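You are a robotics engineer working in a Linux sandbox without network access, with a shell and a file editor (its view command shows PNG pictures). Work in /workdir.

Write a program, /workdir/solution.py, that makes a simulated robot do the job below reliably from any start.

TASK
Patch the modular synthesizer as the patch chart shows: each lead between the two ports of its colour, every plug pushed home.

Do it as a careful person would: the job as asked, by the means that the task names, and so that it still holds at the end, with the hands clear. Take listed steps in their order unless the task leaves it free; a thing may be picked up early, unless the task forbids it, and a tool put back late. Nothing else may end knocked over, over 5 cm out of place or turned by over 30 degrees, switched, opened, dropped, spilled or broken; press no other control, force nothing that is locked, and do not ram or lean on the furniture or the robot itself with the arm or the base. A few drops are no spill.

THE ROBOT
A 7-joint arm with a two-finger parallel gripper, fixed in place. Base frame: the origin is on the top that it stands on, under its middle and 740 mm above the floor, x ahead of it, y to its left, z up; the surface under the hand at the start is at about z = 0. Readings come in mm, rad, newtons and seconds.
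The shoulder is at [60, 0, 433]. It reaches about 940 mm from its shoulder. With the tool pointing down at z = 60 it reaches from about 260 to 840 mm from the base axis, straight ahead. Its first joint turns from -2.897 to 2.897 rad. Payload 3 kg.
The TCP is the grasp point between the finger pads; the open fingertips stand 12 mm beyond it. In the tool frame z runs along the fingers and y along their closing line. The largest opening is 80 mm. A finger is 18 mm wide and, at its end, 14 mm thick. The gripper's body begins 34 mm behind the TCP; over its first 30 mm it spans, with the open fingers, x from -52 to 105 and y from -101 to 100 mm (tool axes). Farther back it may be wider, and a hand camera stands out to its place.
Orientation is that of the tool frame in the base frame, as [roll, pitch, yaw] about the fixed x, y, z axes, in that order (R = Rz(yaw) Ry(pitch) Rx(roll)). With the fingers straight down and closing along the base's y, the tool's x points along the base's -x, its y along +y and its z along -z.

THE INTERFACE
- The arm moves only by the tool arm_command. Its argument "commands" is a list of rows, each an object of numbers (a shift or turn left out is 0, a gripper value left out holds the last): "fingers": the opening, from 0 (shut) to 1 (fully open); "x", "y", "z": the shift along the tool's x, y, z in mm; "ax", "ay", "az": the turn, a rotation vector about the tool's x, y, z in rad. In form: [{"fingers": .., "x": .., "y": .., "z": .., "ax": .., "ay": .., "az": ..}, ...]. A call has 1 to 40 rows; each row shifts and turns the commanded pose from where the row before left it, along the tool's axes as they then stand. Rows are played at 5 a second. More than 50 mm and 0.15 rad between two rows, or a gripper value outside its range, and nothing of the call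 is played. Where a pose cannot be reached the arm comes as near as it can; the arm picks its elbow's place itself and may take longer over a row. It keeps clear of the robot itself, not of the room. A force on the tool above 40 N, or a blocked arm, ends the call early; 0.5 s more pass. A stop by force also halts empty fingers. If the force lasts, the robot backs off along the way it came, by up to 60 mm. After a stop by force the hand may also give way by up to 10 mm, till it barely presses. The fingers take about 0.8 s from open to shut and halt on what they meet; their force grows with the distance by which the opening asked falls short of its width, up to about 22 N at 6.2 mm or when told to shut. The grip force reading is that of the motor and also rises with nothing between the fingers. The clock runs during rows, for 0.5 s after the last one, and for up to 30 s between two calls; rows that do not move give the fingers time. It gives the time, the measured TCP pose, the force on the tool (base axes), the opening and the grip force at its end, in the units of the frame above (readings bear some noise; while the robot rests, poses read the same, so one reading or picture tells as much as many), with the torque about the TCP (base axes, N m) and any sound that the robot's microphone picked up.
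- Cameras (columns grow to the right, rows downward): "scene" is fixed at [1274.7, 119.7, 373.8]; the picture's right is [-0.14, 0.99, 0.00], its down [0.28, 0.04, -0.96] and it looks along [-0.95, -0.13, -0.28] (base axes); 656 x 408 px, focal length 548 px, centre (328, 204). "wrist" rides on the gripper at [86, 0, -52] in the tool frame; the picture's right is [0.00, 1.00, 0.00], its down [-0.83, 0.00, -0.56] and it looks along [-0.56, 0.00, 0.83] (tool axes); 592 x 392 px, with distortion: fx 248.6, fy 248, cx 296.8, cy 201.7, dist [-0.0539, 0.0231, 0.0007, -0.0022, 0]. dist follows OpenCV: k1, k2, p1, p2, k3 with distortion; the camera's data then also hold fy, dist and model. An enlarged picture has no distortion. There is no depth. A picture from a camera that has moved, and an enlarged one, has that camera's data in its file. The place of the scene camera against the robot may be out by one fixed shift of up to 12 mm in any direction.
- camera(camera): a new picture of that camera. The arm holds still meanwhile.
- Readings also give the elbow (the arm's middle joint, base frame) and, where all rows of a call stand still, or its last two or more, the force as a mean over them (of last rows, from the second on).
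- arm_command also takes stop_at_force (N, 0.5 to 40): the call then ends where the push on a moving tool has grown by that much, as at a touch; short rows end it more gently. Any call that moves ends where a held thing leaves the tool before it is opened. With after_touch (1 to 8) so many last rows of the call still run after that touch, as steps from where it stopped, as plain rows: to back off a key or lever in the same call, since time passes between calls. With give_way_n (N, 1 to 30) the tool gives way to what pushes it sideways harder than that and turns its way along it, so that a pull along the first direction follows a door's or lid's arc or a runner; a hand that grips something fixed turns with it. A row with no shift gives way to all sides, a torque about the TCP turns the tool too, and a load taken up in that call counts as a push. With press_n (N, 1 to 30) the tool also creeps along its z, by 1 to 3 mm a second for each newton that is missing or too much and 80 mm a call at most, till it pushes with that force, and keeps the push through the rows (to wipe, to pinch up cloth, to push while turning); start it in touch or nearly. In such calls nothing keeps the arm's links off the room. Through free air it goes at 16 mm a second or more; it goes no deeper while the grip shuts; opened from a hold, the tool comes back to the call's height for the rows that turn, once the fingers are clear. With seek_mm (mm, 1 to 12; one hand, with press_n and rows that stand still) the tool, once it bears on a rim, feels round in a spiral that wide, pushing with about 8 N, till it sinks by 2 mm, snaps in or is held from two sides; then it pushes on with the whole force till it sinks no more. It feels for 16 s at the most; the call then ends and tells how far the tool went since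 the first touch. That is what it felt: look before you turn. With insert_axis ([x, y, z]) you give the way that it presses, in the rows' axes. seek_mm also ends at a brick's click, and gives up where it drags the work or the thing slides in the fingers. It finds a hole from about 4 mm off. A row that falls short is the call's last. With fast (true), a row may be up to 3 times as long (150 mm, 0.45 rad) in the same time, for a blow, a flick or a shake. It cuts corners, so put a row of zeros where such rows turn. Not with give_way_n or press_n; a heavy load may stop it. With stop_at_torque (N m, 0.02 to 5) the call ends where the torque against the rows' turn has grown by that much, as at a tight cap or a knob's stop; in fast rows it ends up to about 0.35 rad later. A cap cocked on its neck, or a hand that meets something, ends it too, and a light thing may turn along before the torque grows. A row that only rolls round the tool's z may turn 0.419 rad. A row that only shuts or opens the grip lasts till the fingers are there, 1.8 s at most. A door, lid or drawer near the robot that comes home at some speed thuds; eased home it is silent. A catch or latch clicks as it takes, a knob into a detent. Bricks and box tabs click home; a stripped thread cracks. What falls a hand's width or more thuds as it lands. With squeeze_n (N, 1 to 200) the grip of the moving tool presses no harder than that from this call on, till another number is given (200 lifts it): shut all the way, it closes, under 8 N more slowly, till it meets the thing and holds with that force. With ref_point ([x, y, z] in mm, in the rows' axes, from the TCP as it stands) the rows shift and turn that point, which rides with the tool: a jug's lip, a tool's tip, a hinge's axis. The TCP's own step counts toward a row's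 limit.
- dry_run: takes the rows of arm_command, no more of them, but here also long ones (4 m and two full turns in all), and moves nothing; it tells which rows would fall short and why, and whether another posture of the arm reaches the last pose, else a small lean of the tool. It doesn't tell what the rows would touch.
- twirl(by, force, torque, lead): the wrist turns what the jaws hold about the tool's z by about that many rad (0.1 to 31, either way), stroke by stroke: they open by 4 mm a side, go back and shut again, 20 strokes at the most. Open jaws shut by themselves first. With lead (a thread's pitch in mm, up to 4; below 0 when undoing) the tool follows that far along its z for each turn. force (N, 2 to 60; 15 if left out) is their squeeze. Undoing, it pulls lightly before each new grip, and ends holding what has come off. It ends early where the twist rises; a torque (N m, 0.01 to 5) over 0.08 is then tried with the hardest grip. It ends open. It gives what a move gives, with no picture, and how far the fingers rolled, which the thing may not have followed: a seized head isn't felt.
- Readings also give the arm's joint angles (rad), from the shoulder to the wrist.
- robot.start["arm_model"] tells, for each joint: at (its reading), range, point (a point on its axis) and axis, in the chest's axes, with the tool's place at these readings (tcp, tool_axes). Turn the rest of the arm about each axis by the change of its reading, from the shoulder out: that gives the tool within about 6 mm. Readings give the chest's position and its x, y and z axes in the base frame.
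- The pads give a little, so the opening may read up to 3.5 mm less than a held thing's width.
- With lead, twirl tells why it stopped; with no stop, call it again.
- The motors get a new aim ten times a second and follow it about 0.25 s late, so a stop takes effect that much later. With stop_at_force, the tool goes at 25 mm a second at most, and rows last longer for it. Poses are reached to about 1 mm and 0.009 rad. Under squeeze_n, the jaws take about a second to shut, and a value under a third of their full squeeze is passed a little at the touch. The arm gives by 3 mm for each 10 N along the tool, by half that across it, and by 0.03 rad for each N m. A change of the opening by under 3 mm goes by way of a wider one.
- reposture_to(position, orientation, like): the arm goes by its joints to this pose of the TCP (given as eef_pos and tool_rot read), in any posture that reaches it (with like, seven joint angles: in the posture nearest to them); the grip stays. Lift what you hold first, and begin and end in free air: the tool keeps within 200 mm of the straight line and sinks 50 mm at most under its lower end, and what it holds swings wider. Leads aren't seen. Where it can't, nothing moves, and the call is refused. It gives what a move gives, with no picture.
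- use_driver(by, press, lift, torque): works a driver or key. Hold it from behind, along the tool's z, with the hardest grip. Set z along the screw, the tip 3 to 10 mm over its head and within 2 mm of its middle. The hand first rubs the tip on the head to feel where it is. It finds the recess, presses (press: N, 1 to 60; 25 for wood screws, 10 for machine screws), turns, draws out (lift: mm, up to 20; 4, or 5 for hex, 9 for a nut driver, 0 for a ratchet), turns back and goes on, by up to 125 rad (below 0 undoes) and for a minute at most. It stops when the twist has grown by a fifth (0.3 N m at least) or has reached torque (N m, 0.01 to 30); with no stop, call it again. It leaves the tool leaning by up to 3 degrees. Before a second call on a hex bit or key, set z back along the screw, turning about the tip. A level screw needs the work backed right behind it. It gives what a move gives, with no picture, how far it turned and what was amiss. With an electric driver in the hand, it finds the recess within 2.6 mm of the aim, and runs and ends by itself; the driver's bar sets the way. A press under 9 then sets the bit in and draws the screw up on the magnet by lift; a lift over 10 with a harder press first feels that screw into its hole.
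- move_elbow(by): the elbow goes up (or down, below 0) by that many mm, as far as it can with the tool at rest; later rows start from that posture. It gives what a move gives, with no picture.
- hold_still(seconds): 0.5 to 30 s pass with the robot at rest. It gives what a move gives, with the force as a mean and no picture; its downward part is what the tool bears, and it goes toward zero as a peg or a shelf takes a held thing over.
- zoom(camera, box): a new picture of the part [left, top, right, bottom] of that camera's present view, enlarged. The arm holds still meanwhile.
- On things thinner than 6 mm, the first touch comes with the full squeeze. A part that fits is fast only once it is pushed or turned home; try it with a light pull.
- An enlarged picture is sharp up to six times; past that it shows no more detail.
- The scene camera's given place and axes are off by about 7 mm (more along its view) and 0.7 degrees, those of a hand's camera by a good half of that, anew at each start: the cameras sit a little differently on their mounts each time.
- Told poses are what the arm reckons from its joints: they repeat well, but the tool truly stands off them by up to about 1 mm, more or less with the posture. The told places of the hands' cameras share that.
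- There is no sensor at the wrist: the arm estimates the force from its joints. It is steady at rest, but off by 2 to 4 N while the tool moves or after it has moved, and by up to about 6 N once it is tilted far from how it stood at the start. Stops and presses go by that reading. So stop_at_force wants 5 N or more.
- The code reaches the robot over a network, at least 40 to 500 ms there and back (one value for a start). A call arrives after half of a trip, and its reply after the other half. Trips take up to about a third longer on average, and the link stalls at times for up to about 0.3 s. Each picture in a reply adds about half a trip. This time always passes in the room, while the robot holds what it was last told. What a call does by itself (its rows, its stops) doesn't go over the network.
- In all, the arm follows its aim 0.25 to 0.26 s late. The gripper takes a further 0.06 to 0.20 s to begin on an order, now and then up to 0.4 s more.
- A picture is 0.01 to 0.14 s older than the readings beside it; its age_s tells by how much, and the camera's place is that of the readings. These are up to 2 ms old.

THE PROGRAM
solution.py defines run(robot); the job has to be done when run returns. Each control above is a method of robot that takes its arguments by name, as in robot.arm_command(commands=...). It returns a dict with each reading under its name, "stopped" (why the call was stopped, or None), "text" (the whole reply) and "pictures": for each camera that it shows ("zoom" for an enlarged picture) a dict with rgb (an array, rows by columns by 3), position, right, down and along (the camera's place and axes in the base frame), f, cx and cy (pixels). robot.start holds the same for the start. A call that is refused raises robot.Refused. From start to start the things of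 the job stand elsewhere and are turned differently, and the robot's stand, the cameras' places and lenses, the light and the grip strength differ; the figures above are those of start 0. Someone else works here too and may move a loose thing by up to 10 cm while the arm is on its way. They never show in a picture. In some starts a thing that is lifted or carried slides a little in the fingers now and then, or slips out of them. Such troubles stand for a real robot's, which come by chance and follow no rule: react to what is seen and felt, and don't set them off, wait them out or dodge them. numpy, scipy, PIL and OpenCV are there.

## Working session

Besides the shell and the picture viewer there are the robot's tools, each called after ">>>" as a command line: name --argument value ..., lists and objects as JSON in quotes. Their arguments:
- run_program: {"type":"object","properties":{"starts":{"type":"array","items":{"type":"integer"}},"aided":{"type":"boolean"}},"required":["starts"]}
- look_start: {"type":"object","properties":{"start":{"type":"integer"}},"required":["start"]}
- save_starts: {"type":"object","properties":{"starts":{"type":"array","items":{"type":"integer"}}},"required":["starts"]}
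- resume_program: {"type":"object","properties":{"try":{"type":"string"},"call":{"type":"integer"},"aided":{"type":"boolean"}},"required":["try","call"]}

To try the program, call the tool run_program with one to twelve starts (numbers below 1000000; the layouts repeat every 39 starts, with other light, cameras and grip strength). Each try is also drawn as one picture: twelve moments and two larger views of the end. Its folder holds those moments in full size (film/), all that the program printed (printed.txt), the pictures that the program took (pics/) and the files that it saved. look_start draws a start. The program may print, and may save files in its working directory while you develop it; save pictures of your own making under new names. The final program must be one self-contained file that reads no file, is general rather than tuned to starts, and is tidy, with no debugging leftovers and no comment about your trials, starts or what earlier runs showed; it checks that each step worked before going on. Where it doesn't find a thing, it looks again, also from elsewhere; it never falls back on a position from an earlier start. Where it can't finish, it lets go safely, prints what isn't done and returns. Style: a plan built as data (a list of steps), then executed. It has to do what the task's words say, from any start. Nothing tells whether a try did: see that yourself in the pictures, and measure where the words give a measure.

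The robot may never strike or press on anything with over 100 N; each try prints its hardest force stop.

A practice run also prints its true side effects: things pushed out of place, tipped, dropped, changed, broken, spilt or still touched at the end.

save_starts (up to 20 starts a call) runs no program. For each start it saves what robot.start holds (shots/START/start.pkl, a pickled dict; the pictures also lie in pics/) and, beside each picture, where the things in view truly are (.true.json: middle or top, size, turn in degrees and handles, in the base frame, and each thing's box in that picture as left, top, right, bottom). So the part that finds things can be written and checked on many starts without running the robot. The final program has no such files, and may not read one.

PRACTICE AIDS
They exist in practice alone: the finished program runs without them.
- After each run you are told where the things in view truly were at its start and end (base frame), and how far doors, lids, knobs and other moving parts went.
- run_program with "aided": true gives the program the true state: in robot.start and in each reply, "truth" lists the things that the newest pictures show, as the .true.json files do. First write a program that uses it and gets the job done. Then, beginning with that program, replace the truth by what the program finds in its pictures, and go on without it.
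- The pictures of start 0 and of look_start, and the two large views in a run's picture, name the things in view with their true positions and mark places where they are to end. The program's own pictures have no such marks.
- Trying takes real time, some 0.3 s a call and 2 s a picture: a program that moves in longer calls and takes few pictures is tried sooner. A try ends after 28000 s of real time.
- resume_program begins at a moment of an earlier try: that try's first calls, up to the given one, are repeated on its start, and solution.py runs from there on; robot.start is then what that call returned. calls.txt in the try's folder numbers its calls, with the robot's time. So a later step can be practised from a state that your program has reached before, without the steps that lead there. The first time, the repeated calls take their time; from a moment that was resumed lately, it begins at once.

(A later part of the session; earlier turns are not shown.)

```bash
cd /workdir && cat src/a_geometry.py src/d_arm.py
```

```text
"""Patch a modular synthesizer as its patch chart shows.

The wrist camera finds the panel, calibrates itself on the jacks and reads the chart. The plan
is then one step for each plug: find it, grip its barrel aslant, measure it in the fingers and
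press it into its jack. Lengths are in mm and angles in rad unless a name says otherwise.
"""
import contextlib
import heapq
import itertools
from collections import Counter, defaultdict, namedtuple
from functools import partial

import cv2
import numpy as np
from scipy.ndimage import map_coordinates
from scipy.optimize import least_squares, linear_sum_assignment
from scipy.sparse.csgraph import dijkstra
from scipy.spatial.transform import Rotation

UP = np.array([0.0, 0.0, 1.0])

# The chart's card, measured from the middle of the knobs in its drawing, with the stand behind it.
CARD_LOW, CARD_HIGH = np.array([-215.0, -260.0, -160.0]), np.array([215.0, 60.0, 2.0])

# The synthesizer in its own frame: x along the modules, y towards the knobs, z = 0 on the panel.
COLUMNS, COLUMN_PITCH, ROW_PITCH = 6, 55.0, 38.0
FRONT, BACK = 0, 1
KNOB_Y, KNOB_RADIUS, KNOB_HEIGHT = 64.0, 10.0, 12.0
CASE_LOW, CASE_HIGH = np.array([-179.0, -41.0, -60.0]), np.array([179.0, 83.0, 1.0])
PANEL_HEIGHT, MAT_THICKNESS, MAT_FRONT = 57.0, 11.0, -240.0
SHELF_LOW, SHELF_HIGH = np.array([-1500.0, 280.0, 585.0]), np.array([1500.0, 600.0, 1500.0])  # over the bench's back

# A plug: metal tip, coloured barrel, tapering strain relief.
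TIP_LENGTH, BARREL_LENGTH, BARREL_RADIUS, BODY_LENGTH = 14.0, 26.0, 5.45, 36.0
TIP_RADIUS, RELIEF_RADII = 1.75, (3.8, 2.75)
GRIP_SPOT = 17.0  # how far behind the barrel's front the pads hold it

# Hue range in degrees at middling brightness, and least saturation, after white balance.
COLOURS = {"red": (-14, 7, 0.42), "orange": (9, 26, 0.53), "yellow": (39, 62, 0.48),
           "green": (95, 170, 0.25), "blue": (198, 240, 0.30), "purple": (247, 310, 0.25)}

CABLE_LENGTH, ABOVE_LEADS = 245.0, 225.0

# The hand as boxes in the tool frame, each from its low to its high corner.
OPENING, FINGER_CORNER = 29.0, np.array([9.0, 12.0])
FINGER_BOXES = np.array([[(-9, y, -37), (9, y + 14, 12)] for y in (OPENING / 2, -OPENING / 2 - 14)])
BODY_BOXES = np.array([[(x0, -half, z0), (x1, half, z1)] for x0, x1, half, z0, z1 in (
    (-20, 20, 101, -66, -37), (-31, 31, 101, -100, -66), (-52, -29, 18, -89, -50), (31, 80, 15, -100, -80),
    (78, 102, 15, -90, -57), (100, 114, 15, -82, -66), (-42, 42, 42, -260, -100))])
SPAN_BOXES = np.vstack([BODY_BOXES, [[FINGER_BOXES[1, 0], FINGER_BOXES[0, 1]]]])  # with the gap between the fingers
# The robot's stand in the base frame: plate, pedestal with the first link, and pole.
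STAND_BOXES = (((-200, -120, 66), (147, 218, 101)), ((-200, -110, 0), (135, 110, 260)), ((-175, 150, 0), (-95, 230, 1500)))
WRIST_LENGTH, HUB_HEIGHT, STRAIGHT_ELBOW = 207.0, 350.0, 0.65

Port = namedtuple("Port", "column row")
Plug = namedtuple("Plug", "front axis")  # middle of the barrel's front face; direction of the tip
PORTS = [Port(column, row) for column in range(COLUMNS) for row in (FRONT, BACK)]


class Setback(Exception):
    """Something didn't go as meant; the step may be tried again."""


# ---------------------------------------------------------------- geometry

def unit(vector):
    return np.asarray(vector, float) / np.linalg.norm(vector)


def turn(rotation_vector):
    return Rotation.from_rotvec(rotation_vector).as_matrix()


def turn_of(matrix):
    return Rotation.from_matrix(matrix).as_rotvec()


def azimuth(vector):
    return np.arctan2(vector[1], vector[0])


def level(angle):
    return np.array([np.cos(angle), np.sin(angle), 0.0])


def wrapped(angle, low=-np.pi):
    return (angle - low) % (2 * np.pi) + low


def axes_from(z, x):
    """Right-handed axes with this z, and x as near to the given one as can be."""
    z = unit(z)
    x = unit(x - z * np.dot(x, z))
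    return np.column_stack([x, np.cross(z, x), z])


class Pose(namedtuple("Pose", "at axes")):
    """A rigid frame."""

    def __matmul__(self, other):
        return Pose(self.place(other.at), self.axes @ other.axes)

    def inverse(self):
        return Pose(-self.at @ self.axes, self.axes.T)

    def place(self, points):
        return self.at + np.asarray(points, float) @ self.axes.T

    def local(self, points):
        return (np.asarray(points, float) - self.at) @ self.axes

    def shifted(self, by):
        return Pose(self.at + by, self.axes)

    def at_height(self, z):
        return self.shifted(UP * (z - self.at[2]))

    def carry(self, plug):
        return Plug(self.place(plug.front), self.axes @ plug.axis)


def distances(points, others):
    """From each of the points to each of the others."""
    return np.linalg.norm(np.reshape(points, (-1, 1, 3)) - np.reshape(others, (1, -1, 3)), axis=-1)


def between(start, goal, share=0.5):
    return Pose(start.at + (goal.at - start.at) * share, turn(turn_of(goal.axes @ start.axes.T) * share) @ start.axes)


def jack_spot(port):
    return np.array([(port.column - (COLUMNS - 1) / 2) * COLUMN_PITCH, (port.row - 0.5) * ROW_PITCH, 0])


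def knob_spots():
    return np.array([[jack_spot(Port(column, BACK))[0], KNOB_Y, 0] for column in range(COLUMNS)])


def tip_of(plug):
    return plug.front + plug.axis * TIP_LENGTH


def middle_of(plug):
    return plug.front - plug.axis * BARREL_LENGTH / 2


class View:
    """A picture of the wrist camera with its lens model."""

    def __init__(self, picture, correction=np.zeros(6)):
        left, _, right = np.linalg.svd(np.column_stack([picture[k] for k in ("right", "down", "along")]))
        self.rgb = picture["rgb"]
        self.told = Pose(np.array(picture["position"], float), left @ right)
        self.focal = np.array([picture["f"], picture.get("fy", picture["f"])], float)
        self.centre = np.array([picture["cx"], picture["cy"]], float) - 0.5
        self.distortion = np.array(picture.get("dist", np.zeros(5)), float)
        self.correct(correction)

    def correct(self, correction):
        """Apply the error of the camera's mount: a shift and a turn in the camera's axes."""
        self.pose = self.told @ Pose(correction[:3], turn(correction[3:]))

    def project(self, points):
        """Pixels and depths of base-frame points."""
        seen = self.pose.local(points)
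        depth = np.maximum(seen[..., 2], 1.0)
        x, y = seen[..., 0] / depth, seen[..., 1] / depth
        k1, k2, p1, p2, k3 = self.distortion
        r2 = np.minimum(x * x + y * y, 3.0)
        gain = 1 + r2 * (k1 + r2 * (k2 + r2 * k3))
        bent = np.stack([x * gain + 2 * p1 * x * y + p2 * (r2 + 2 * x * x),
                         y * gain + 2 * p2 * x * y + p1 * (r2 + 2 * y * y)], -1)
        return bent * self.focal + self.centre, depth

    def shows(self, pixels):
        """Which pixels lie in the picture, and not on the shut fingers at its lower edge."""
        x, y = np.moveaxis((pixels - self.centre) / self.focal, -1, 0)
        on_fingers = (y > 0.31) & (np.abs(x) < 0.65 * y - 0.05)
        return ((pixels > 1) & (pixels < np.array(self.rgb.shape[1::-1]) - 2)).all(-1) & ~on_fingers

    def rays(self, pixels):
        flat = ((np.asarray(pixels, float) - self.centre) / self.focal).reshape(-1, 1, 2)
        flat = cv2.undistortPoints(flat, np.eye(3), self.distortion).reshape(-1, 2)
        rays = np.column_stack([flat, np.ones(len(flat))]) @ self.pose.axes.T
        return rays / np.linalg.norm(rays, axis=1, keepdims=True)

    def flatten(self, plane, xs, ys):
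        """The picture as it would look painted on the xy plane of that frame."""
        x, y = np.meshgrid(xs, ys)
        pixels = self.project(plane.place(np.stack([x, y, 0 * x], -1)))[0].astype(np.float32)
        return cv2.remap(self.rgb, pixels[..., 0], pixels[..., 1], cv2.INTER_CUBIC)


# ---------------------------------------------------------------- the arm

def hand_axes(heading, tilt):
    """The camera's side of the hand faces `heading`; `tilt` swings the fingers from straight down to that side."""
    return axes_from(level(heading) * np.sin(tilt) - UP * np.cos(tilt), level(heading) * np.cos(tilt) + UP * np.sin(tilt))


def heading_of(hand):
    return azimuth(hand.axes[:, 1]) + np.pi / 2


def tilt_of(hand):
    return np.arctan2(hand.axes[:, 2] @ level(heading_of(hand)), -hand.axes[2, 2])


def hub_for(hand, swing=0.0, tilted=False):
    """A pose above this one and above everything on the table, where the arm is at ease."""
    axes = hand_axes(heading_of(hand) + swing, np.clip(tilt_of(hand), -0.85, 0.85) if tilted else 0)
    wrist = (hand.at - axes[:, 2] * WRIST_LENGTH) * [1, 1, 0]
    outwards = np.clip(np.linalg.norm(wrist), 400, 660) - np.linalg.norm(wrist)
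    return Pose(hand.at + unit(wrist) * outwards, axes).at_height(HUB_HEIGHT)


def hubs_for(hand):
    """Hubs with their costs; the others are for when the wrist can't reach the first."""
    return [(abs(swing) / 2 + tilted / 4, hub_for(hand, swing, tilted)) for swing in (0, -0.8, 0.8) for tilted in (False, True)]


def poses_along(path, step):
    """Even steps from the path's first pose through the others, the first left out."""
    poses = []
    for start, goal in zip(path, path[1:]):
        swing = turn_of(goal.axes @ start.axes.T)
        count = np.ceil(max(np.linalg.norm(goal.at - start.at) / step, np.linalg.norm(swing) / min(0.14, step / 180), 1))
        poses += [between(start, goal, share) for share in np.arange(1, count + 1) / count]
    return poses


def excess(amount, scale):
    """A cost that is 0 up to an amount of 0 and 1 at `scale`."""
    return (np.maximum(amount, 0) / scale) ** 2


class Linkage:
    """The arm's joints. It works on many postures at once, one in each row."""

    # Balls round the links: a blend of upper arm, elbow, wrist and flange, shifts along the elbow's and the wrist's axis, a radius.
    BALLS = np.array([[1, 0, 0, 0, 0, 0, 70], [0, 1, 0, 0, -55, 0, 80], [0, 1, 0, 0, 55, 0, 80], [0, 0.7, 0.3, 0, 0, 0, 65],
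                      [0, 0.45, 0.55, 0, 0, 45, 65], [0, 0.2, 0.8, 0, 0, 75, 50], [0, 0, 1, 0, 0, 75, 58], [0, 0, 1, 0, 0, 0, 58],
                      [0, 0, 0.5, 0.5, 0, 0, 60]])

    def __init__(self, start):
        model = {name: np.array(value) for name, value in start["arm_model"].items()}
        self.zero, self.limits, self.axes = model["at"], model["range"], model["axis"]
        self.limits[3, 0] = STRAIGHT_ELBOW
        self.points = model["point"] + start["chest position"]
        self.tool = Pose(model["tcp"] + start["chest position"], model["tool_axes"].T)
        self.skews = np.cross(np.eye(3), (self.axes / np.linalg.norm(self.axes, axis=1, keepdims=True))[:, None])

    def forward(self, joints):
        """The tool's place and axes, and each joint's point and axis."""
        angles = (joints - self.zero)[..., None, None]
        turns = np.eye(3) + np.sin(angles) * self.skews + (1 - np.cos(angles)) * (self.skews @ self.skews)
        axes, shift = np.tile(np.eye(3), (len(joints), 1, 1)), np.zeros((len(joints), 3))
        points, directions = [], []
        for k in range(7):
            points.append(axes @ self.points[k] + shift)
            directions.append(axes @ self.axes[k])
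            axes = axes @ turns[:, k]
            shift = points[-1] - axes @ self.points[k]
        return axes @ self.tool.at + shift, axes @ self.tool.axes, np.stack(points, 1), np.stack(directions, 1)

    def towards(self, joints, goal, most=np.inf):
        """The least change of the joints towards the goal, and how far off they were."""
        at, axes, points, directions = self.forward(joints)
        jacobian = np.concatenate([np.cross(directions, at[:, None] - points) / 300, directions], -1)
        swing = goal.axes @ axes.transpose(0, 2, 1)
        miss = np.column_stack([(goal.at - at) / 300, (swing - swing.transpose(0, 2, 1))[:, [2, 0, 1], [1, 2, 0]] / 2])
        size = np.linalg.norm(miss, axis=1)
        miss = miss * np.minimum(1, most / (size + 1e-9))[:, None]
        weights = np.linalg.solve(jacobian.transpose(0, 2, 1) @ jacobian + 1e-4 * np.eye(6), miss[..., None])
        return joints + (jacobian @ weights)[..., 0], size

    def postures(self, goal):
        """Postures that reach the goal, with the elbow in various places."""
        joints = np.array([[azimuth(goal.at) + swing, lean, -swing, 2.1, 0, 1, wrist] for swing, lean, wrist in
                           itertools.product(np.linspace(-1.5, 1.5, 9), (-0.5, 0.2, 0.9), (-3, -0.8, 1.4))])
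        for _ in range(25):
            joints, miss = self.towards(joints, goal, most=0.3)
        joints = joints[((self.forward(joints)[1] * goal.axes).sum((1, 2)) > 2.9) & (miss < 0.003)]
        flipped = joints * [1, -1, 1, 1, 1, 1, 1] + [np.pi, 0, np.pi, 0, 0, 0, 0]  # the same, with the shoulder turned round
        joints, distinct = wrapped(np.vstack([joints, flipped]), self.limits.mean(1) - np.pi), []
        for posture in joints[self.margins(joints) > 0.1]:
            if all(np.abs(posture - other).max() > 0.22 for other in distinct):
                distinct.append(posture)
        return np.reshape(distinct, (-1, 7))

    def margins(self, joints):
        return np.minimum(joints - self.limits[:, 0], self.limits[:, 1] - joints).min(-1)

    def follow(self, joints, path):
        """The joints at each step of the path, as the arm would move them."""
        track = [joints]
        for pose in poses_along(path, 35):
            track.append(self.towards(track[-1], pose)[0])
        return np.array(track)

    def strain(self, track, room, from_here=False):
        """For each posture: about 0 where the track is easy, more near limits and obstacles, infinite past them.

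        A track that begins where the arm stands may be as tight as it is there.
        """
        _, _, points, directions = self.forward(track.reshape(-1, 7))
        balls, radii = self.BALLS[:, :4] @ points[:, [2, 3, 5, 6]] + self.BALLS[:, 4:6] @ directions[:, [3, 5]], self.BALLS[:, 6]
        gaps = room.gaps(balls) - radii
        for side in (-75, 75):  # the shoulder's housing
            housing = self.points[0] + side * directions[:, None, 1]
            gaps[:, 5:] = np.minimum(gaps[:, 5:], np.linalg.norm(balls[:, 5:] - housing, axis=-1) - radii[5:] - 80)
        gaps, margins = gaps.min(1).reshape(track.shape[:2]), self.margins(track)
        gap, margin, jump = gaps.min(0), margins.min(0), np.abs(np.diff(track, axis=0)).max((0, 2))
        elbow = points[:, 3, 2].reshape(track.shape[:2]).min(0)
        cost = excess(50 - gap, 25) + excess(0.35 - margin, 0.15) + excess(jump - 0.3, 0.15) + excess(700 - elbow, 200)
        clear = (gap > 5) | from_here & (gap > gaps[0] - 2)
        within = (margin > 0.06) | from_here & (margin > margins[0] - 0.01)
        return np.where(clear & within & (jump < 0.7), cost, np.inf)

    def strays(self, postures):
        """The joints on the way through these postures, and how far the tool is from a straight line at each."""
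        track = np.vstack([np.linspace(a, b, 36 // (len(postures) - 1)) for a, b in zip(postures, postures[1:])])
        places = self.forward(track)[0]
        return track, places - np.linspace(places[0], places[-1], len(track))

    def ways_between(self, start, goal):
        """Lists of postures to stop at on the way from one to another: lest the tool swing far out, or the upper arm lean far back."""
        if np.linalg.norm(self.strays([start, goal])[1], axis=1).max() < 80:
            yield []
        else:
            even = np.linspace(start, goal, 4)[1:3].ravel()
            bounds = np.minimum(np.tile(self.limits[:, 0] + 0.1, 2), even - 0.01), np.maximum(np.tile(self.limits[:, 1] - 0.1, 2), even + 0.01)
            fit = least_squares(lambda x: np.r_[self.strays([start, x[:7], x[7:], goal])[1].ravel() / 200, x - even], even, bounds=bounds, max_nfev=12)
            yield [fit.x[:7], fit.x[7:]]
        midway = (start + goal) / 2
        yield [midway - 0.7 * np.array([0, midway[1], 0, abs(midway[1]), 0, 0, 0])]


class Arm:
    """Moves, fingers and the wrist camera."""

    def __init__(self, robot):
        self.robot, self.state = robot, robot.start
        self.linkage = Linkage(robot.start)
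        self.mount = self.pose.inverse() @ View(robot.start["pictures"]["wrist"]).told
        self.correction = np.zeros(6)
        self.pops = 0  # how often a plug was heard coming out of its jack

    @property
    def pose(self):
        return Pose(np.array(self.state["eef_pos"], float), Rotation.from_euler("xyz", self.state["tool_rot"]).as_matrix())

    @property
    def joints(self):
        return np.array([self.state["joint angles"]], float)

    @property
    def opening(self):
        return self.state["gripper_width"]

    def heard(self, sound):
        return any("heard" in line and sound in line for line in self.state["text"].splitlines())

    def note(self, reply):
        """Keep the readings of a move; tells why it was stopped, if it was."""
        self.state = reply
        self.pops += self.heard("pop")
        return reply["stopped"]

    def command(self, rows, **options):
        return self.note(self.robot.arm_command(commands=rows, **options))

    def steer(self, goals, step, opening=None, **options):
        """Send the rows that lead through the goals; tells why they were stopped, if they were."""
        poses = [self.pose] + poses_along([self.pose, *goals], step)
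        expected = self.linkage.follow(self.joints, [self.pose, *goals])[-1, 0]  #DEV
        moves = [a.inverse() @ b for a, b in zip(poses, poses[1:])]
        rows = [dict(zip(("x", "y", "z", "ax", "ay", "az"), map(float, np.r_[move.at, turn_of(move.axes)]))) for move in moves]
        if opening is not None:
            rows[0]["fingers"] = opening / 80
        for first in range(0, len(rows), 40):
            if self.command(rows[first:first + 40], **options):
                trace("STOP", self.state["stopped"][:90], self.pose.at, "left", goals[-1].at - self.pose.at, self.state["ft_force"])  #DEV
                return self.state["stopped"]
        trace("  move", goals[-1].at.round(), len(rows), "miss %.1f" % self.miss(goals[-1]), "F %.0f" % np.linalg.norm(self.state["ft_force"]), self.joints[0], "dq %.2f" % np.abs(expected - self.joints[0]).max())  #DEV
        return None

    def miss(self, goal):
        offset = self.pose.inverse() @ goal
        return max(np.linalg.norm(offset.at), np.linalg.norm(turn_of(offset.axes)) * 100)

    def move(self, *goals, step=45, opening=None):
        stopped = self.steer(goals, step, opening)
        if not stopped and 3 < self.miss(goals[-1]) < 15:
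            stopped = self.steer(goals[-1:], 10)
        if stopped or self.miss(goals[-1]) > 8:
            raise Setback(f"a move was stopped ({stopped})" if stopped else "a pose is out of reach")

    def feel(self, *goals, force, step=20):
        """Go slowly through the goals; tells whether nothing held the hand back by that force."""
        return not self.steer(goals, step, stop_at_force=force)

    def strain(self, path, room):
        """The strain of going through these poses from where the arm stands."""
        return self.linkage.strain(self.linkage.follow(self.joints, [self.pose, *path]), room, from_here=True)[0]

    def back_along(self, path):
        """Go back to the path's first pose from wherever on it the hand is."""
        nearest = np.argmin([np.linalg.norm(pose.at - self.pose.at) for pose in path])
        self.move(*path[nearest::-1], step=20)

    def reposture(self, pose, like):
        """Go to the pose by the joints; tells whether the robot found a way."""
        try:
            stopped = self.note(self.robot.reposture_to(position=pose.at.tolist(), like=like.tolist(),
                                                        orientation=Rotation.from_matrix(pose.axes).as_euler("xyz").tolist()))
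        except self.robot.Refused as why:  #DEV
            trace("  refused", self.joints[0], like, str(why)[:200])  #DEV
            return False  #DEV
        except self.robot.Refused:
            return False
        trace("  reposture", like, self.joints[0] - like, self.state["stopped"], self.pose.at - pose.at)  #DEV
        if stopped:
            raise Setback(f"a move was stopped ({stopped})")
        return True

    def prepare(self, first, rest, room):
        """Go to the hub that a path begins with, in the posture that makes the path easiest; tells whether there is one.

        The path comes in two parts: up to its hardest pose, and the rest.
        """
        linkage, hub, path = self.linkage, first[0], first + rest
        postures = linkage.follow(linkage.postures(first[-1]), first[::-1])[-1]
        strays = [np.linalg.norm(linkage.strays([self.joints[0], posture])[1], axis=1).max() for posture in postures]
        costs = linkage.strain(linkage.follow(postures, path), room) + 0.7 + (np.minimum(strays, 200) / 120) ** 2
        trace("  prepare", self.strain(path, room), np.sort(costs)[:3], np.isfinite(costs).sum())  #DEV
        for k in np.argsort(costs)[:8]:
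            if not costs[k] < self.strain(path, room):
                break
            for stops in linkage.ways_between(self.joints[0], postures[k]):
                track = linkage.strays([self.joints[0], *stops, postures[k]])[0]
                strain = linkage.strain(track[:, None], room, from_here=True)[0]
                poses = [Pose(*(part[0] for part in linkage.forward(stop[None])[:2])) for stop in stops]
                if (costs[k] + strain / 2 < self.strain(path, room) and all(pose.at[2] > ABOVE_LEADS + 40 for pose in poses)
                        and all(map(self.reposture, poses + [hub], stops + [postures[k]]))):
                    return True
        reachable = np.isfinite(self.strain(path, room))
        if reachable:
            self.move(hub)
        return reachable

    def fingers(self, opening):
        self.command([{"fingers": opening / 80}])

    def lean_down(self, *depths):
        """Shift the arm's aim down by each depth in turn."""
        self.command([dict(zip("xyz", map(float, -self.pose.axes[2] * depth))) for depth in depths])

    def press_down(self, force, seek):
        """Creep straight down, feel that far round for a hole and push into it; tells whether it sank, and whether it snapped."""
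        stopped = self.command([{}] * 3, press_n=force, seek_mm=seek, insert_axis=[float(v) for v in -self.pose.axes[2]])
        trace("press", force, seek, self.state["stopped"], [l for l in self.state["text"].split("\n") if "heard" in l or "touch" in l], self.opening, self.state["ft_force"])  #DEV
        snapped = self.heard("snap")
        if not stopped:  # the arm still pushes
            self.lean_down(-max(self.state["ft_force"][2], 0) / 4)
        return snapped or "sank" in (stopped or ""), snapped

    def looking(self, eye, heading, pitch=0.0):
        """The hand pose that puts the camera at `eye`, looking down or by `pitch` towards the heading."""
        along = self.mount.axes[:, 2]
        axes = hand_axes(heading, pitch - np.arctan2(along[0], along[2]))
        return Pose(np.asarray(eye, float) - axes @ self.mount.at, axes)

    def look(self):
        return View(self.robot.camera(camera="wrist")["pictures"]["wrist"], self.correction)

    def look_between_fingers(self, spot):
        """An enlarged view of a tool-frame spot, and the hand's pose when it was taken."""
        lens = View(self.robot.start["pictures"]["wrist"])
        lens.pose = self.mount
        size = np.array(lens.rgb.shape[1::-1], float)
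        half = size / 6.5
        middle = np.clip(lens.project(spot)[0], half, size - half)
        reply = self.robot.zoom(camera="wrist", box=[float(v) for v in np.r_[middle - half, middle + half]])
        view = View(reply["pictures"]["zoom"], self.correction)
        return view, view.told @ self.mount.inverse()
```

```bash
cd /workdir && cat src/e_plan.py
```

```text
# ---------------------------------------------------------------- room for the hand

def box_surface(low, high, spacing):
    ticks = [np.linspace(a, b, int(np.ceil((b - a) / spacing)) + 1) for a, b in zip(low, high)]
    points = np.array(list(itertools.product(*ticks)))
    return points[(np.isclose(points, low) | np.isclose(points, high)).any(1)]


def box_distance(points, low, high):
    low, high = np.asarray(low), np.asarray(high)
    beyond = [np.maximum(low[..., k] - points[..., k], points[..., k] - high[..., k]) for k in range(3)]
    return np.sqrt(sum(np.maximum(b, 0) ** 2 for b in beyond)) + np.minimum(np.max(beyond, axis=0), 0)


def from_hands(points, hands, boxes):
    """For each pose of the hand, how far each point is from the nearest of these boxes on it."""
    local = np.array([hand.local(points) for hand in hands], np.float32)
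    return np.min([box_distance(local, low, high) for low, high in boxes.astype(np.float32)], axis=0)


def brushing(cable, hands):
    """For each pose: about how many of the cable's points the hand touches or has between its fingers."""
    return np.clip(1 - from_hands(cable, hands, SPAN_BOXES) / 7, 0, 1.5).sum(1)


def beads(spots, height, radius):
    """Upright rods as balls: rows of x, y, z and radius."""
    return np.reshape([[*(spot + UP * z), radius] for spot in spots for z in np.linspace(0, height, 6)], (-1, 4))


BODY_POINTS = np.vstack([box_surface(low, high, 14 if high[2] > -100 else 45) for low, high in BODY_BOXES])
FINGER_POINTS = np.vstack([box_surface(low, high, 9) for low, high in FINGER_BOXES])


class Room:
    """What the hand and the arm have to keep clear of: blocks and rigid balls, and, if they can, cables."""

    def __init__(self, bench, panel, chart, floor, filled=(), cables=()):
        self.bench, self.panel, base = bench, panel, Pose(np.zeros(3), np.eye(3))
        self.blocks = [(base, [-2000, -2000, -100], [2000, 2000, floor]), *((base, low, high) for low, high in STAND_BOXES)]
        self.blocks += [block for block in ((panel, CASE_LOW, CASE_HIGH), (bench, SHELF_LOW, SHELF_HIGH), (chart, CARD_LOW, CARD_HIGH))
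                        if block[0]]
        self.cables = np.vstack([np.zeros((0, 3)), *cables])
        if panel:
            self.jacks = [panel.place(jack_spot(port)) for port in filled]
            self.balls = np.vstack([beads(panel.place(knob_spots()), KNOB_HEIGHT - 6, KNOB_RADIUS),
                                    beads(self.jacks, BARREL_LENGTH - 3, BARREL_RADIUS), beads(self.jacks, BODY_LENGTH - 4, RELIEF_RADII[1])])

    def gaps(self, points):
        """The distance of each point from the nearest block."""
        return np.min([box_distance(frame.local(points), low, high) for frame, low, high in self.blocks], axis=0)

    def settled(self, plug):
        """The plug resting on what lies under it, if it was measured to do nearly that."""
        radii = np.array([TIP_RADIUS, BARREL_RADIUS, BARREL_RADIUS]) * np.linalg.norm(plug.axis[:2])
        gap = self.gaps(plug.front - np.outer([-TIP_LENGTH, 0, BARREL_LENGTH], plug.axis) - np.outer(radii, UP)).min()
        return Plug(plug.front - UP * gap, plug.axis) if -4 < gap < 2.5 else plug

    def crowding(self, hands):
        """For each pose: 0 with ample room, more as it gets tight, infinite where the hand would touch a rigid thing."""
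        fingers, body = (np.minimum(self.gaps(np.array([hand.place(points) for hand in hands])).min(1),
                                    (from_hands(self.balls[:, :3], hands, boxes) - self.balls[:, 3]).min(1))
                         for points, boxes in ((FINGER_POINTS, SPAN_BOXES[-1:]), (BODY_POINTS, BODY_BOXES)))
        cost = excess(14 - body, 5) + excess(5 - fingers, 5) + brushing(self.cables, hands) / 14
        return np.where((fingers > 0.5) & (body > 2), cost, np.inf)

    def crowding_along(self, path):
        return self.crowding([pose for pose in poses_along(path, 40) if pose.at[2] < 290] or path[-1:]).max()

    def snagging(self, tips):
        """The cost of an upright plug's tip going through these places, where it might hook a cable or pin it down."""
        swept = np.vstack([np.linspace(start, end, 12) for start, end in zip(tips, tips[1:])])
        near = self.cables[np.linalg.norm(self.cables - tips[-1], axis=1) < 130]
        return np.clip(1.5 - distances(near, swept + UP * TIP_LENGTH / 2).min(1) / 10, 0, 1).sum() / 1.5


# ---------------------------------------------------------------- grips and routes

Grip = namedtuple("Grip", "cost plug hand held")
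Route = namedtuple("Route", "grip side descent lift carry leaving")

# Angles in degrees between plug and fingers, with their costs. Above 0 the tip points to the camera's side.
SLANTS = {36: 0.4, 40: 0.1, 43: 0, 48: 0.1, 54: 0.4, 60: 1, -45: 3, -54: 2.7, -62: 2.4, -72: 2, -84: 2}
# Angles in degrees from the synthesizer's front at which a lead's free end may be laid, with their costs.
TRAILS = {0: 0, -15: 0.3, 15: 0.3, -30: 0.8, 30: 0.8, -45: 1.8, 45: 1.8, -60: 3, 60: 3, -80: 5}
# Heights of the tip as it arrives above the jack, with their costs: over the cables, or under them.
ARRIVALS = {25: 0, 7: 0.6, 70: 0.8}


def held_plug(slant, depth):
    """A plug in the tool frame, at `slant` to the fingers, whose corner reaches `depth` past its axis."""
    axis = np.array([np.sin(abs(slant)), np.cos(slant)])
    point = FINGER_CORNER * [-1, 1] - depth * np.array([-axis[1], axis[0]])
    enters, leaves = (-FINGER_CORNER[0] - point[0]) / axis[0], np.min((FINGER_CORNER - point) / axis)
    x, z = point + axis * ((enters + leaves) / 2 + GRIP_SPOT)
    return Plug(np.array([x * np.sign(slant), 0, z]), np.array([np.sin(slant), 0, np.cos(slant)]))


def hand_holding(held, plug, side):
    """The hand pose at which `held` coincides with `plug`, the hand leaning out to `side` of it."""
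    return Pose(plug.front, axes_from(plug.axis, side)) @ Pose(held.front, axes_from(held.axis, -UP)).inverse()


def hand_over(held, spot, side):
    """The hand pose at which the held plug stands upright with its tip at the spot."""
    return hand_holding(held, Plug(spot + UP * TIP_LENGTH, -UP), side)


def before(hand, by):
    """The pose on the way down to a grip."""
    return hand.shifted(unit(UP - hand.axes[:, 2]) * by)


def grips_for(plug, cable, room, neighbours):
    """Ways to take hold of a loose plug: rolled round it, or askew, so that the pads turn it as they shut.

    A hand that pushes the plug's own cable moves the plug, so that costs as much as touching other leads.
    """
    upper, spot = unit(UP - plug.axis * plug.axis[2] + 1e-6), plug.front - plug.axis * GRIP_SPOT
    if abs(plug.axis[2]) > 0.8:
        stances = [(roll, 0, 0) for roll in range(-180, 180, 20)]
    else:
        stances = [(roll, skew, (roll / 40) ** 2 + (skew / 14) ** 2) for roll in (0, -12, 12, -25, 25) for skew in (0, -12, 12, -22, 22)]
    cables = np.vstack([cable[np.linalg.norm(cable - spot, axis=1) > 28], room.cables[np.linalg.norm(room.cables - spot, axis=1) < 50]])
    barrels = np.reshape([other.front - other.axis * back for other in neighbours for back in range(2, 30, 5)], (-1, 3))
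    depths, grips = np.array([10.5, 9, 7, 5.2, 4.2, 3.4]), []
    for (slant, penalty), (roll, skew, awkwardness) in itertools.product(SLANTS.items(), stances):
        axis = turn(upper * np.radians(skew)) @ plug.axis
        helds = [held_plug(np.radians(slant), depth) for depth in depths]
        hands = [hand_holding(held, Plug(spot + axis * GRIP_SPOT, axis), turn(axis * np.radians(roll)) @ upper) for held in helds]
        costs = room.crowding(hands) + (depths[0] - depths) / 5
        best = np.argmin(costs)
        descent = [before(hands[best], by) for by in (0, 12, 25, 45)]
        touching = brushing(cables, descent).max() + excess(BARREL_RADIUS + 2.5 - from_hands(barrels, descent, SPAN_BOXES).min(initial=99), 1)
        grips.append(Grip(costs[best] + penalty + awkwardness + touching, plug, hands[best], helds[best]))
    return grips


def swing_between(start, goal):
    return wrapped(heading_of(goal) - heading_of(start))


def arrivals(start, jack, direction, room):
    """The tip's last places on its way from `start`, coming in from that direction, with their costs."""
    for height, cost in ARRIVALS.items():
        tips = [jack + direction * 65 + UP * (height + 20), jack + direction * 30 + UP * (height + 3), jack + UP * height]
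        yield cost + room.snagging([start, *tips, jack]), tips


def free_carries(grip, jack, side, room, partner):
    """Paths for a lead's first plug: set the hanging end down, then draw the plug to above the jack."""
    for (angle, cost), reach, swing in itertools.product(TRAILS.items(), (205, 170), (0, -0.6, 0.6, -1.2, 1.2)):
        trail, first_side = turn(UP * np.radians(angle)) @ -room.panel.axes[:, 1], turn(UP * swing) @ side
        if max(trail @ side, trail @ first_side) > 0.35 or not 290 < np.linalg.norm((jack + trail * 150)[:2]) < 740:
            continue
        landing = jack + trail * reach
        start = landing + first_side * 55 - UP * (room.gaps(landing + UP * 20) - 20).clip(0, PANEL_HEIGHT - MAT_THICKNESS)
        crossed = distances(room.jacks, np.linspace(jack, landing, 12)).min(1)
        rest = room.panel.local(jack + trail * 135)
        cost += excess(45 - crossed, 22).sum() + (205 - reach) / 60 + abs(swing) * 0.7
        # The hand pushes the cable away from its own side; if that is to the back, the cable drags the free end along.
        cost += excess(trail @ side + 0.5, 0.4) + excess(-side @ room.panel.axes[:, 1], 0.2)
        # A cable that is bowed away from a partner jack in the row ahead would later flop over the jacks between them.
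        bow = np.cross(trail, -side)[2] * np.sign((partner - jack) @ room.panel.axes[:, 0])
        cost += excess(0.3 - bow, 0.17) * ((jack - partner) @ room.panel.axes[:, 1] > ROW_PITCH / 2)
        cost += excess(MAT_FRONT + 45 - room.bench.local([landing, start])[:, 1].min(), 25)
        cost += excess(70 - box_distance(rest, CASE_LOW, CASE_HIGH), 15) if rest[1] < CASE_LOW[1] + 20 or abs(rest[0]) > 150 else 0
        for extra, tips in arrivals(start + UP * 120, jack, unit((start - jack) * [1, 1, 0]), room):
            sides = [turn(UP * swing * share) @ side for share in (1, 1, 0.3, 0.1, 0)]
            yield cost + extra, list(zip([start + UP * 180, start + UP * 120, *tips], sides))


def tethered_carries(grip, jack, side, room, anchor):
    """Paths for a lead's second plug, within the cable's reach of the first."""
    forwards, start = -room.panel.axes[:, 1], tip_of(grip.plug)
    for swing, out, height in itertools.product((0, -0.9, 0.9), (0, 60), (50, 130)):
        direction = turn(UP * swing) @ side
        stage = jack + direction * 85 + forwards * out + UP * height
        span = np.linalg.norm(stage + UP * TIP_LENGTH - anchor)
        cost = abs(swing) / 3 + out / 100 + height / 200 + excess(span - 0.8 * CABLE_LENGTH, 15)
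        cost += room.snagging([start + UP * 35, (start + stage) / 2 + UP * height / 2, stage])
        for extra, tips in arrivals(stage, jack, direction, room):
            yield cost + extra, [(tip, side) for tip in (stage, *tips)]


def ways_out(hand, room):
    """From a thing that was let go to a hub, with their costs; the hand turns only once it is above the leads."""
    back = hand.shifted(-hand.axes[:, 2] * 45)
    clears = ((0, hand.shifted(-hand.axes[:, 2] * 100)), (0.2, back.shifted(UP * 40)))
    ways = [(cost + extra, [back, clear, clear.at_height(max(clear.at[2], ABOVE_LEADS)), hub])
            for (cost, hub), (extra, clear) in itertools.product(hubs_for(hand), clears)]
    return [(cost + room.crowding_along(way), way) for cost, way in ways]


def ways_in(hand, room):
    """From a hub down to a grip, with their costs; the last pose but one is for a last look at the plug."""
    near = before(hand, 70)
    ways = [(cost, [hub, Pose(near.at, between(near, hub).axes).at_height(max(near.at[2] + 20, 220)), near, hand])
            for cost, hub in hubs_for(hand)]
    return [(cost + room.crowding_along(way[:3]), way) for cost, way in ways]


class Planner:
    """A best-first search for the way to grip a plug and bring it to the jack.

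    `partner` is the jack for the lead's other end, which is in if `tethered`; routes that are like the `failed` ones cost more.
    Each stage checks one more part of a route and yields what may follow, with the least that it can cost.
    The arm's joints are followed outwards from the seated plug, for each posture that reaches it.
    """

    def __init__(self, linkage, room, jack, partner, tethered, failed):
        self.linkage, self.room, self.jack, self.partner, self.tethered, self.failed = linkage, room, jack, partner, tethered, failed
        self.sides = [turn(UP * angle) @ room.panel.axes[:, 1] for angle in np.radians(np.arange(0, 360, 10))]
        self.slants, self.crowdings, self.stances = set(), {}, {}

    def best_route(self, grips):
        order, queue = itertools.count(), []
        likeness = [sum(np.exp(-np.linalg.norm(grip.hand.axes - route.grip.hand.axes) / 0.5) for route in self.failed) for grip in grips]
        found = [(grip.cost + 5 * like, partial(self.take, grip.cost + 5 * like, grip)) for grip, like in zip(grips, likeness)]
        for count in range(2500):
            for cost, stage in found:
                if np.isfinite(cost):
                    heapq.heappush(queue, (cost, next(order), stage))
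            if not queue:
                break
            cost, _, stage = heapq.heappop(queue)
            if isinstance(stage, Route):
                trace("route", "slant %.0f" % np.degrees(np.arctan2(stage.grip.held.axis[0], stage.grip.held.axis[2])), "skew %.0f" % np.degrees(stage.grip.plug.axis @ stage.grip.hand.axes[:, 1]), "lean %.0f" % np.degrees(wrapped(azimuth(stage.side) - azimuth(self.room.panel.axes[:, 1]))), "cost %.1f grip %.1f" % (cost, stage.grip.cost), "n", count, "via", *[((p.place(tip_of(stage.grip.held)) - self.jack) @ self.room.panel.axes).round() for p in (stage.carry[-4], stage.carry[-2])])  #DEV
                return stage
            found = stage()
        trace("route none", count, len(grips))  #DEV
        return None

    def strains(self, postures, path):
        track = self.linkage.follow(postures, path)
        return self.linkage.strain(track, self.room), track[-1]

    def take(self, cost, grip):
        """Check the way to the grip. A first plug needs only the best grip of each slant."""
        if tuple(grip.held.axis) in self.slants:
            return
        postures = self.linkage.postures(grip.hand)
        if len(postures):
            ways = [(extra + self.strains(postures, way[::-1])[0].min(), way) for extra, way in ways_in(grip.hand, self.room)]
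            extra, descent = min(ways, key=lambda item: item[0])
            yield cost + extra, partial(self.lean, cost + extra, grip, descent)

    def lean(self, cost, grip, descent):
        """Choose the side that the hand leans to at the jack."""
        slant = tuple(grip.held.axis)
        if slant in self.slants:
            return
        if not self.tethered:
            self.slants.add(slant)
        hands = [hand_over(grip.held, self.jack - UP * TIP_LENGTH, side) for side in self.sides]
        if tuple(grip.held.front) not in self.crowdings:
            self.crowdings[tuple(grip.held.front)] = self.room.crowding(hands)
        for side, seated, crowding in zip(self.sides, hands, self.crowdings[tuple(grip.held.front)]):
            total = cost + crowding + (swing_between(grip.hand, seated) / (1.2 if self.tethered else 4)) ** 2
            total += sum(1.5 * np.exp(-np.linalg.norm(side - route.side) / 0.4) for route in self.failed)
            yield total, partial(self.seat, total, Route(grip, side, descent, [], None, [seated]))

    def seat(self, cost, route):
        """Check the way out from the jack, and choose the carry."""
        (seated,), stance = route.leaving, tuple(np.r_[route.grip.held.axis, route.side])
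        if stance not in self.stances:
            postures, ways = self.linkage.postures(seated), ways_out(seated, self.room)
            strains = np.array([extra + self.strains(postures, [seated] + way)[0] for extra, way in ways])
            easy = np.isfinite(strains).any(0)
            self.stances[stance] = postures[easy], strains.min(0)[easy], [ways[k][1] for k in strains.argmin(0)[easy]]
        postures, strains, exits = self.stances[stance]
        carries = (tethered_carries if self.tethered else free_carries)(route.grip, self.jack, route.side, self.room, self.partner)
        for extra, places in sorted(carries, key=lambda carry: carry[0])[:12] if len(postures) else []:
            costs = cost + extra + strains
            yield costs.min(), partial(self.carry, costs, route, places, postures, exits)

    def carry(self, costs, route, places, postures, exits):
        """Check the carry, and choose the hub that the arm comes from."""
        hand, carry = route.grip.hand, [hand_over(route.grip.held, tip, side) for tip, side in places]
        if self.tethered:
            lifted = hand.shifted(UP * 35 + unit((self.partner - route.grip.plug.front) * [1, 1, 0] + 1e-6) * 8)
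            carry = [lifted, between(lifted, carry[0]).at_height(max(carry[0].at[2], lifted.at[2]))] + carry
        crowding = self.room.crowding_along(carry)
        if not np.isfinite(crowding):
            return
        strains, postures = self.strains(postures, route.leaving + carry[::-1])
        costs = costs + crowding + strains / 2
        if not self.tethered:
            hub, above = route.descent[:2]
            lift = [hand.shifted(UP * 40), Pose(hand.at, above.axes).at_height(200), hub]
            starts = [(extra, [hub], route._replace(lift=lift, carry=[hub] + carry)) for extra, hub in hubs_for(carry[0])]
        else:
            starts = [(0, route.descent, route._replace(carry=carry))]
            starts += [(0.5, way, route._replace(carry=carry, descent=way)) for _, way in ways_in(hand, self.room)]
        for extra, way, whole in starts:
            yield costs.min() + extra, partial(self.begin, costs + extra, whole, postures, exits, way + carry[:1])

    def begin(self, costs, route, postures, exits, way):
        costs = costs + self.strains(postures, way[::-1])[0] / 2
        yield costs.min(), route._replace(leaving=route.leaving + exits[np.argmin(costs)])


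def lengths_along(cable, start):
    """About how much cable there is from `start` to each of its points."""
    spans = distances(np.vstack([start, cable]), np.vstack([start, cable]))
    lengths = dijkstra(np.where(spans < 28, spans, 0), indices=0)
    return np.where(np.isfinite(lengths), lengths, spans[0])[1:]


def hand_down(spot, heading):
    """The hand pointing down; high up near the robot's base it leans outwards, or the elbow would fold too far."""
    lean = np.clip((400 - np.linalg.norm(spot[:2])) / 150, 0, 0.5) * np.clip((spot[2] - 75) / 30, 0, 1)
    return Pose(spot, turn(np.cross(UP, level(azimuth(spot))) * lean) @ hand_axes(heading, 0))


def pinches_for(cable, spot, room):
    """The cable's points, with a place and a heading to pinch it there, best first: near the spot, with room, where it runs level."""
    pinches = []
    for k in np.unique(cable // 14, axis=0, return_index=True)[1]:
        piece = cable[np.linalg.norm(cable - cable[k], axis=1) < 14]
        at, direction = piece.mean(0), np.linalg.svd(piece - piece.mean(0))[2][0]
        at = at + UP * max(FINGER_CORNER[1] + 6 - room.gaps(at + UP * 5), 0)
        cost = np.linalg.norm(at - spot) / 30 + 4 * abs(direction[2])
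        for heading in azimuth(direction) + np.array([0, np.pi]) if distances(room.jacks, cable[k] - UP * 25).min(initial=99) > 35 else []:
            pinches.append((cost + room.crowding([hand_down(at, heading)])[0], k, at, heading))
    return [pinch[1:] for pinch in sorted(pinches, key=lambda pinch: pinch[0]) if np.isfinite(pinch[0])]


def shifts_for(cable, spot, tops, wish, room):
    """Paths from a hub that pinch a lead near the spot and move it towards `wish`, as far as its slack from the `tops` allows.

    A lead with one plug in is swung round that plug, so that its free end points away from it.
    """
    slacks = [lengths_along(cable, top) for top in tops]
    for k, at, heading in pinches_for(cable, spot, room)[:20]:
        goal, swings = wish, [0]
        for top, slack in zip(tops, slacks):
            goal = top + (goal - top) * min(0.8 * slack[k] / np.linalg.norm(goal - top), 1)
        over = (at + goal) / 2 if tops else goal + room.panel.axes[:, 1] * 70
        if len(tops) == 1:
            near = np.linalg.norm(cable - cable[k], axis=1) < 20
            onwards = (slacks[0][near] - slacks[0][near].mean()) @ cable[near]
            swings = wrapped(azimuth(goal - tops[0]) - azimuth(onwards)) * np.array([0.9, 0.45])
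            over = tops[0] + level(azimuth(over - tops[0])) * min(np.linalg.norm([at, goal] - tops[0], axis=1))
        height = max(at[2], goal[2], room.panel.at[2] + (50 if tops else 110))
        for swing in swings:
            hand = hand_down(at, heading)
            path = [hub_for(hand), before(hand, 40), hand, hand_down(np.r_[at[:2], height], heading),
                    hand_down(np.r_[over[:2], height], heading + swing / 2), hand_down(goal, heading + swing)]
            if np.isfinite(room.crowding_along(path)):
                yield path
```

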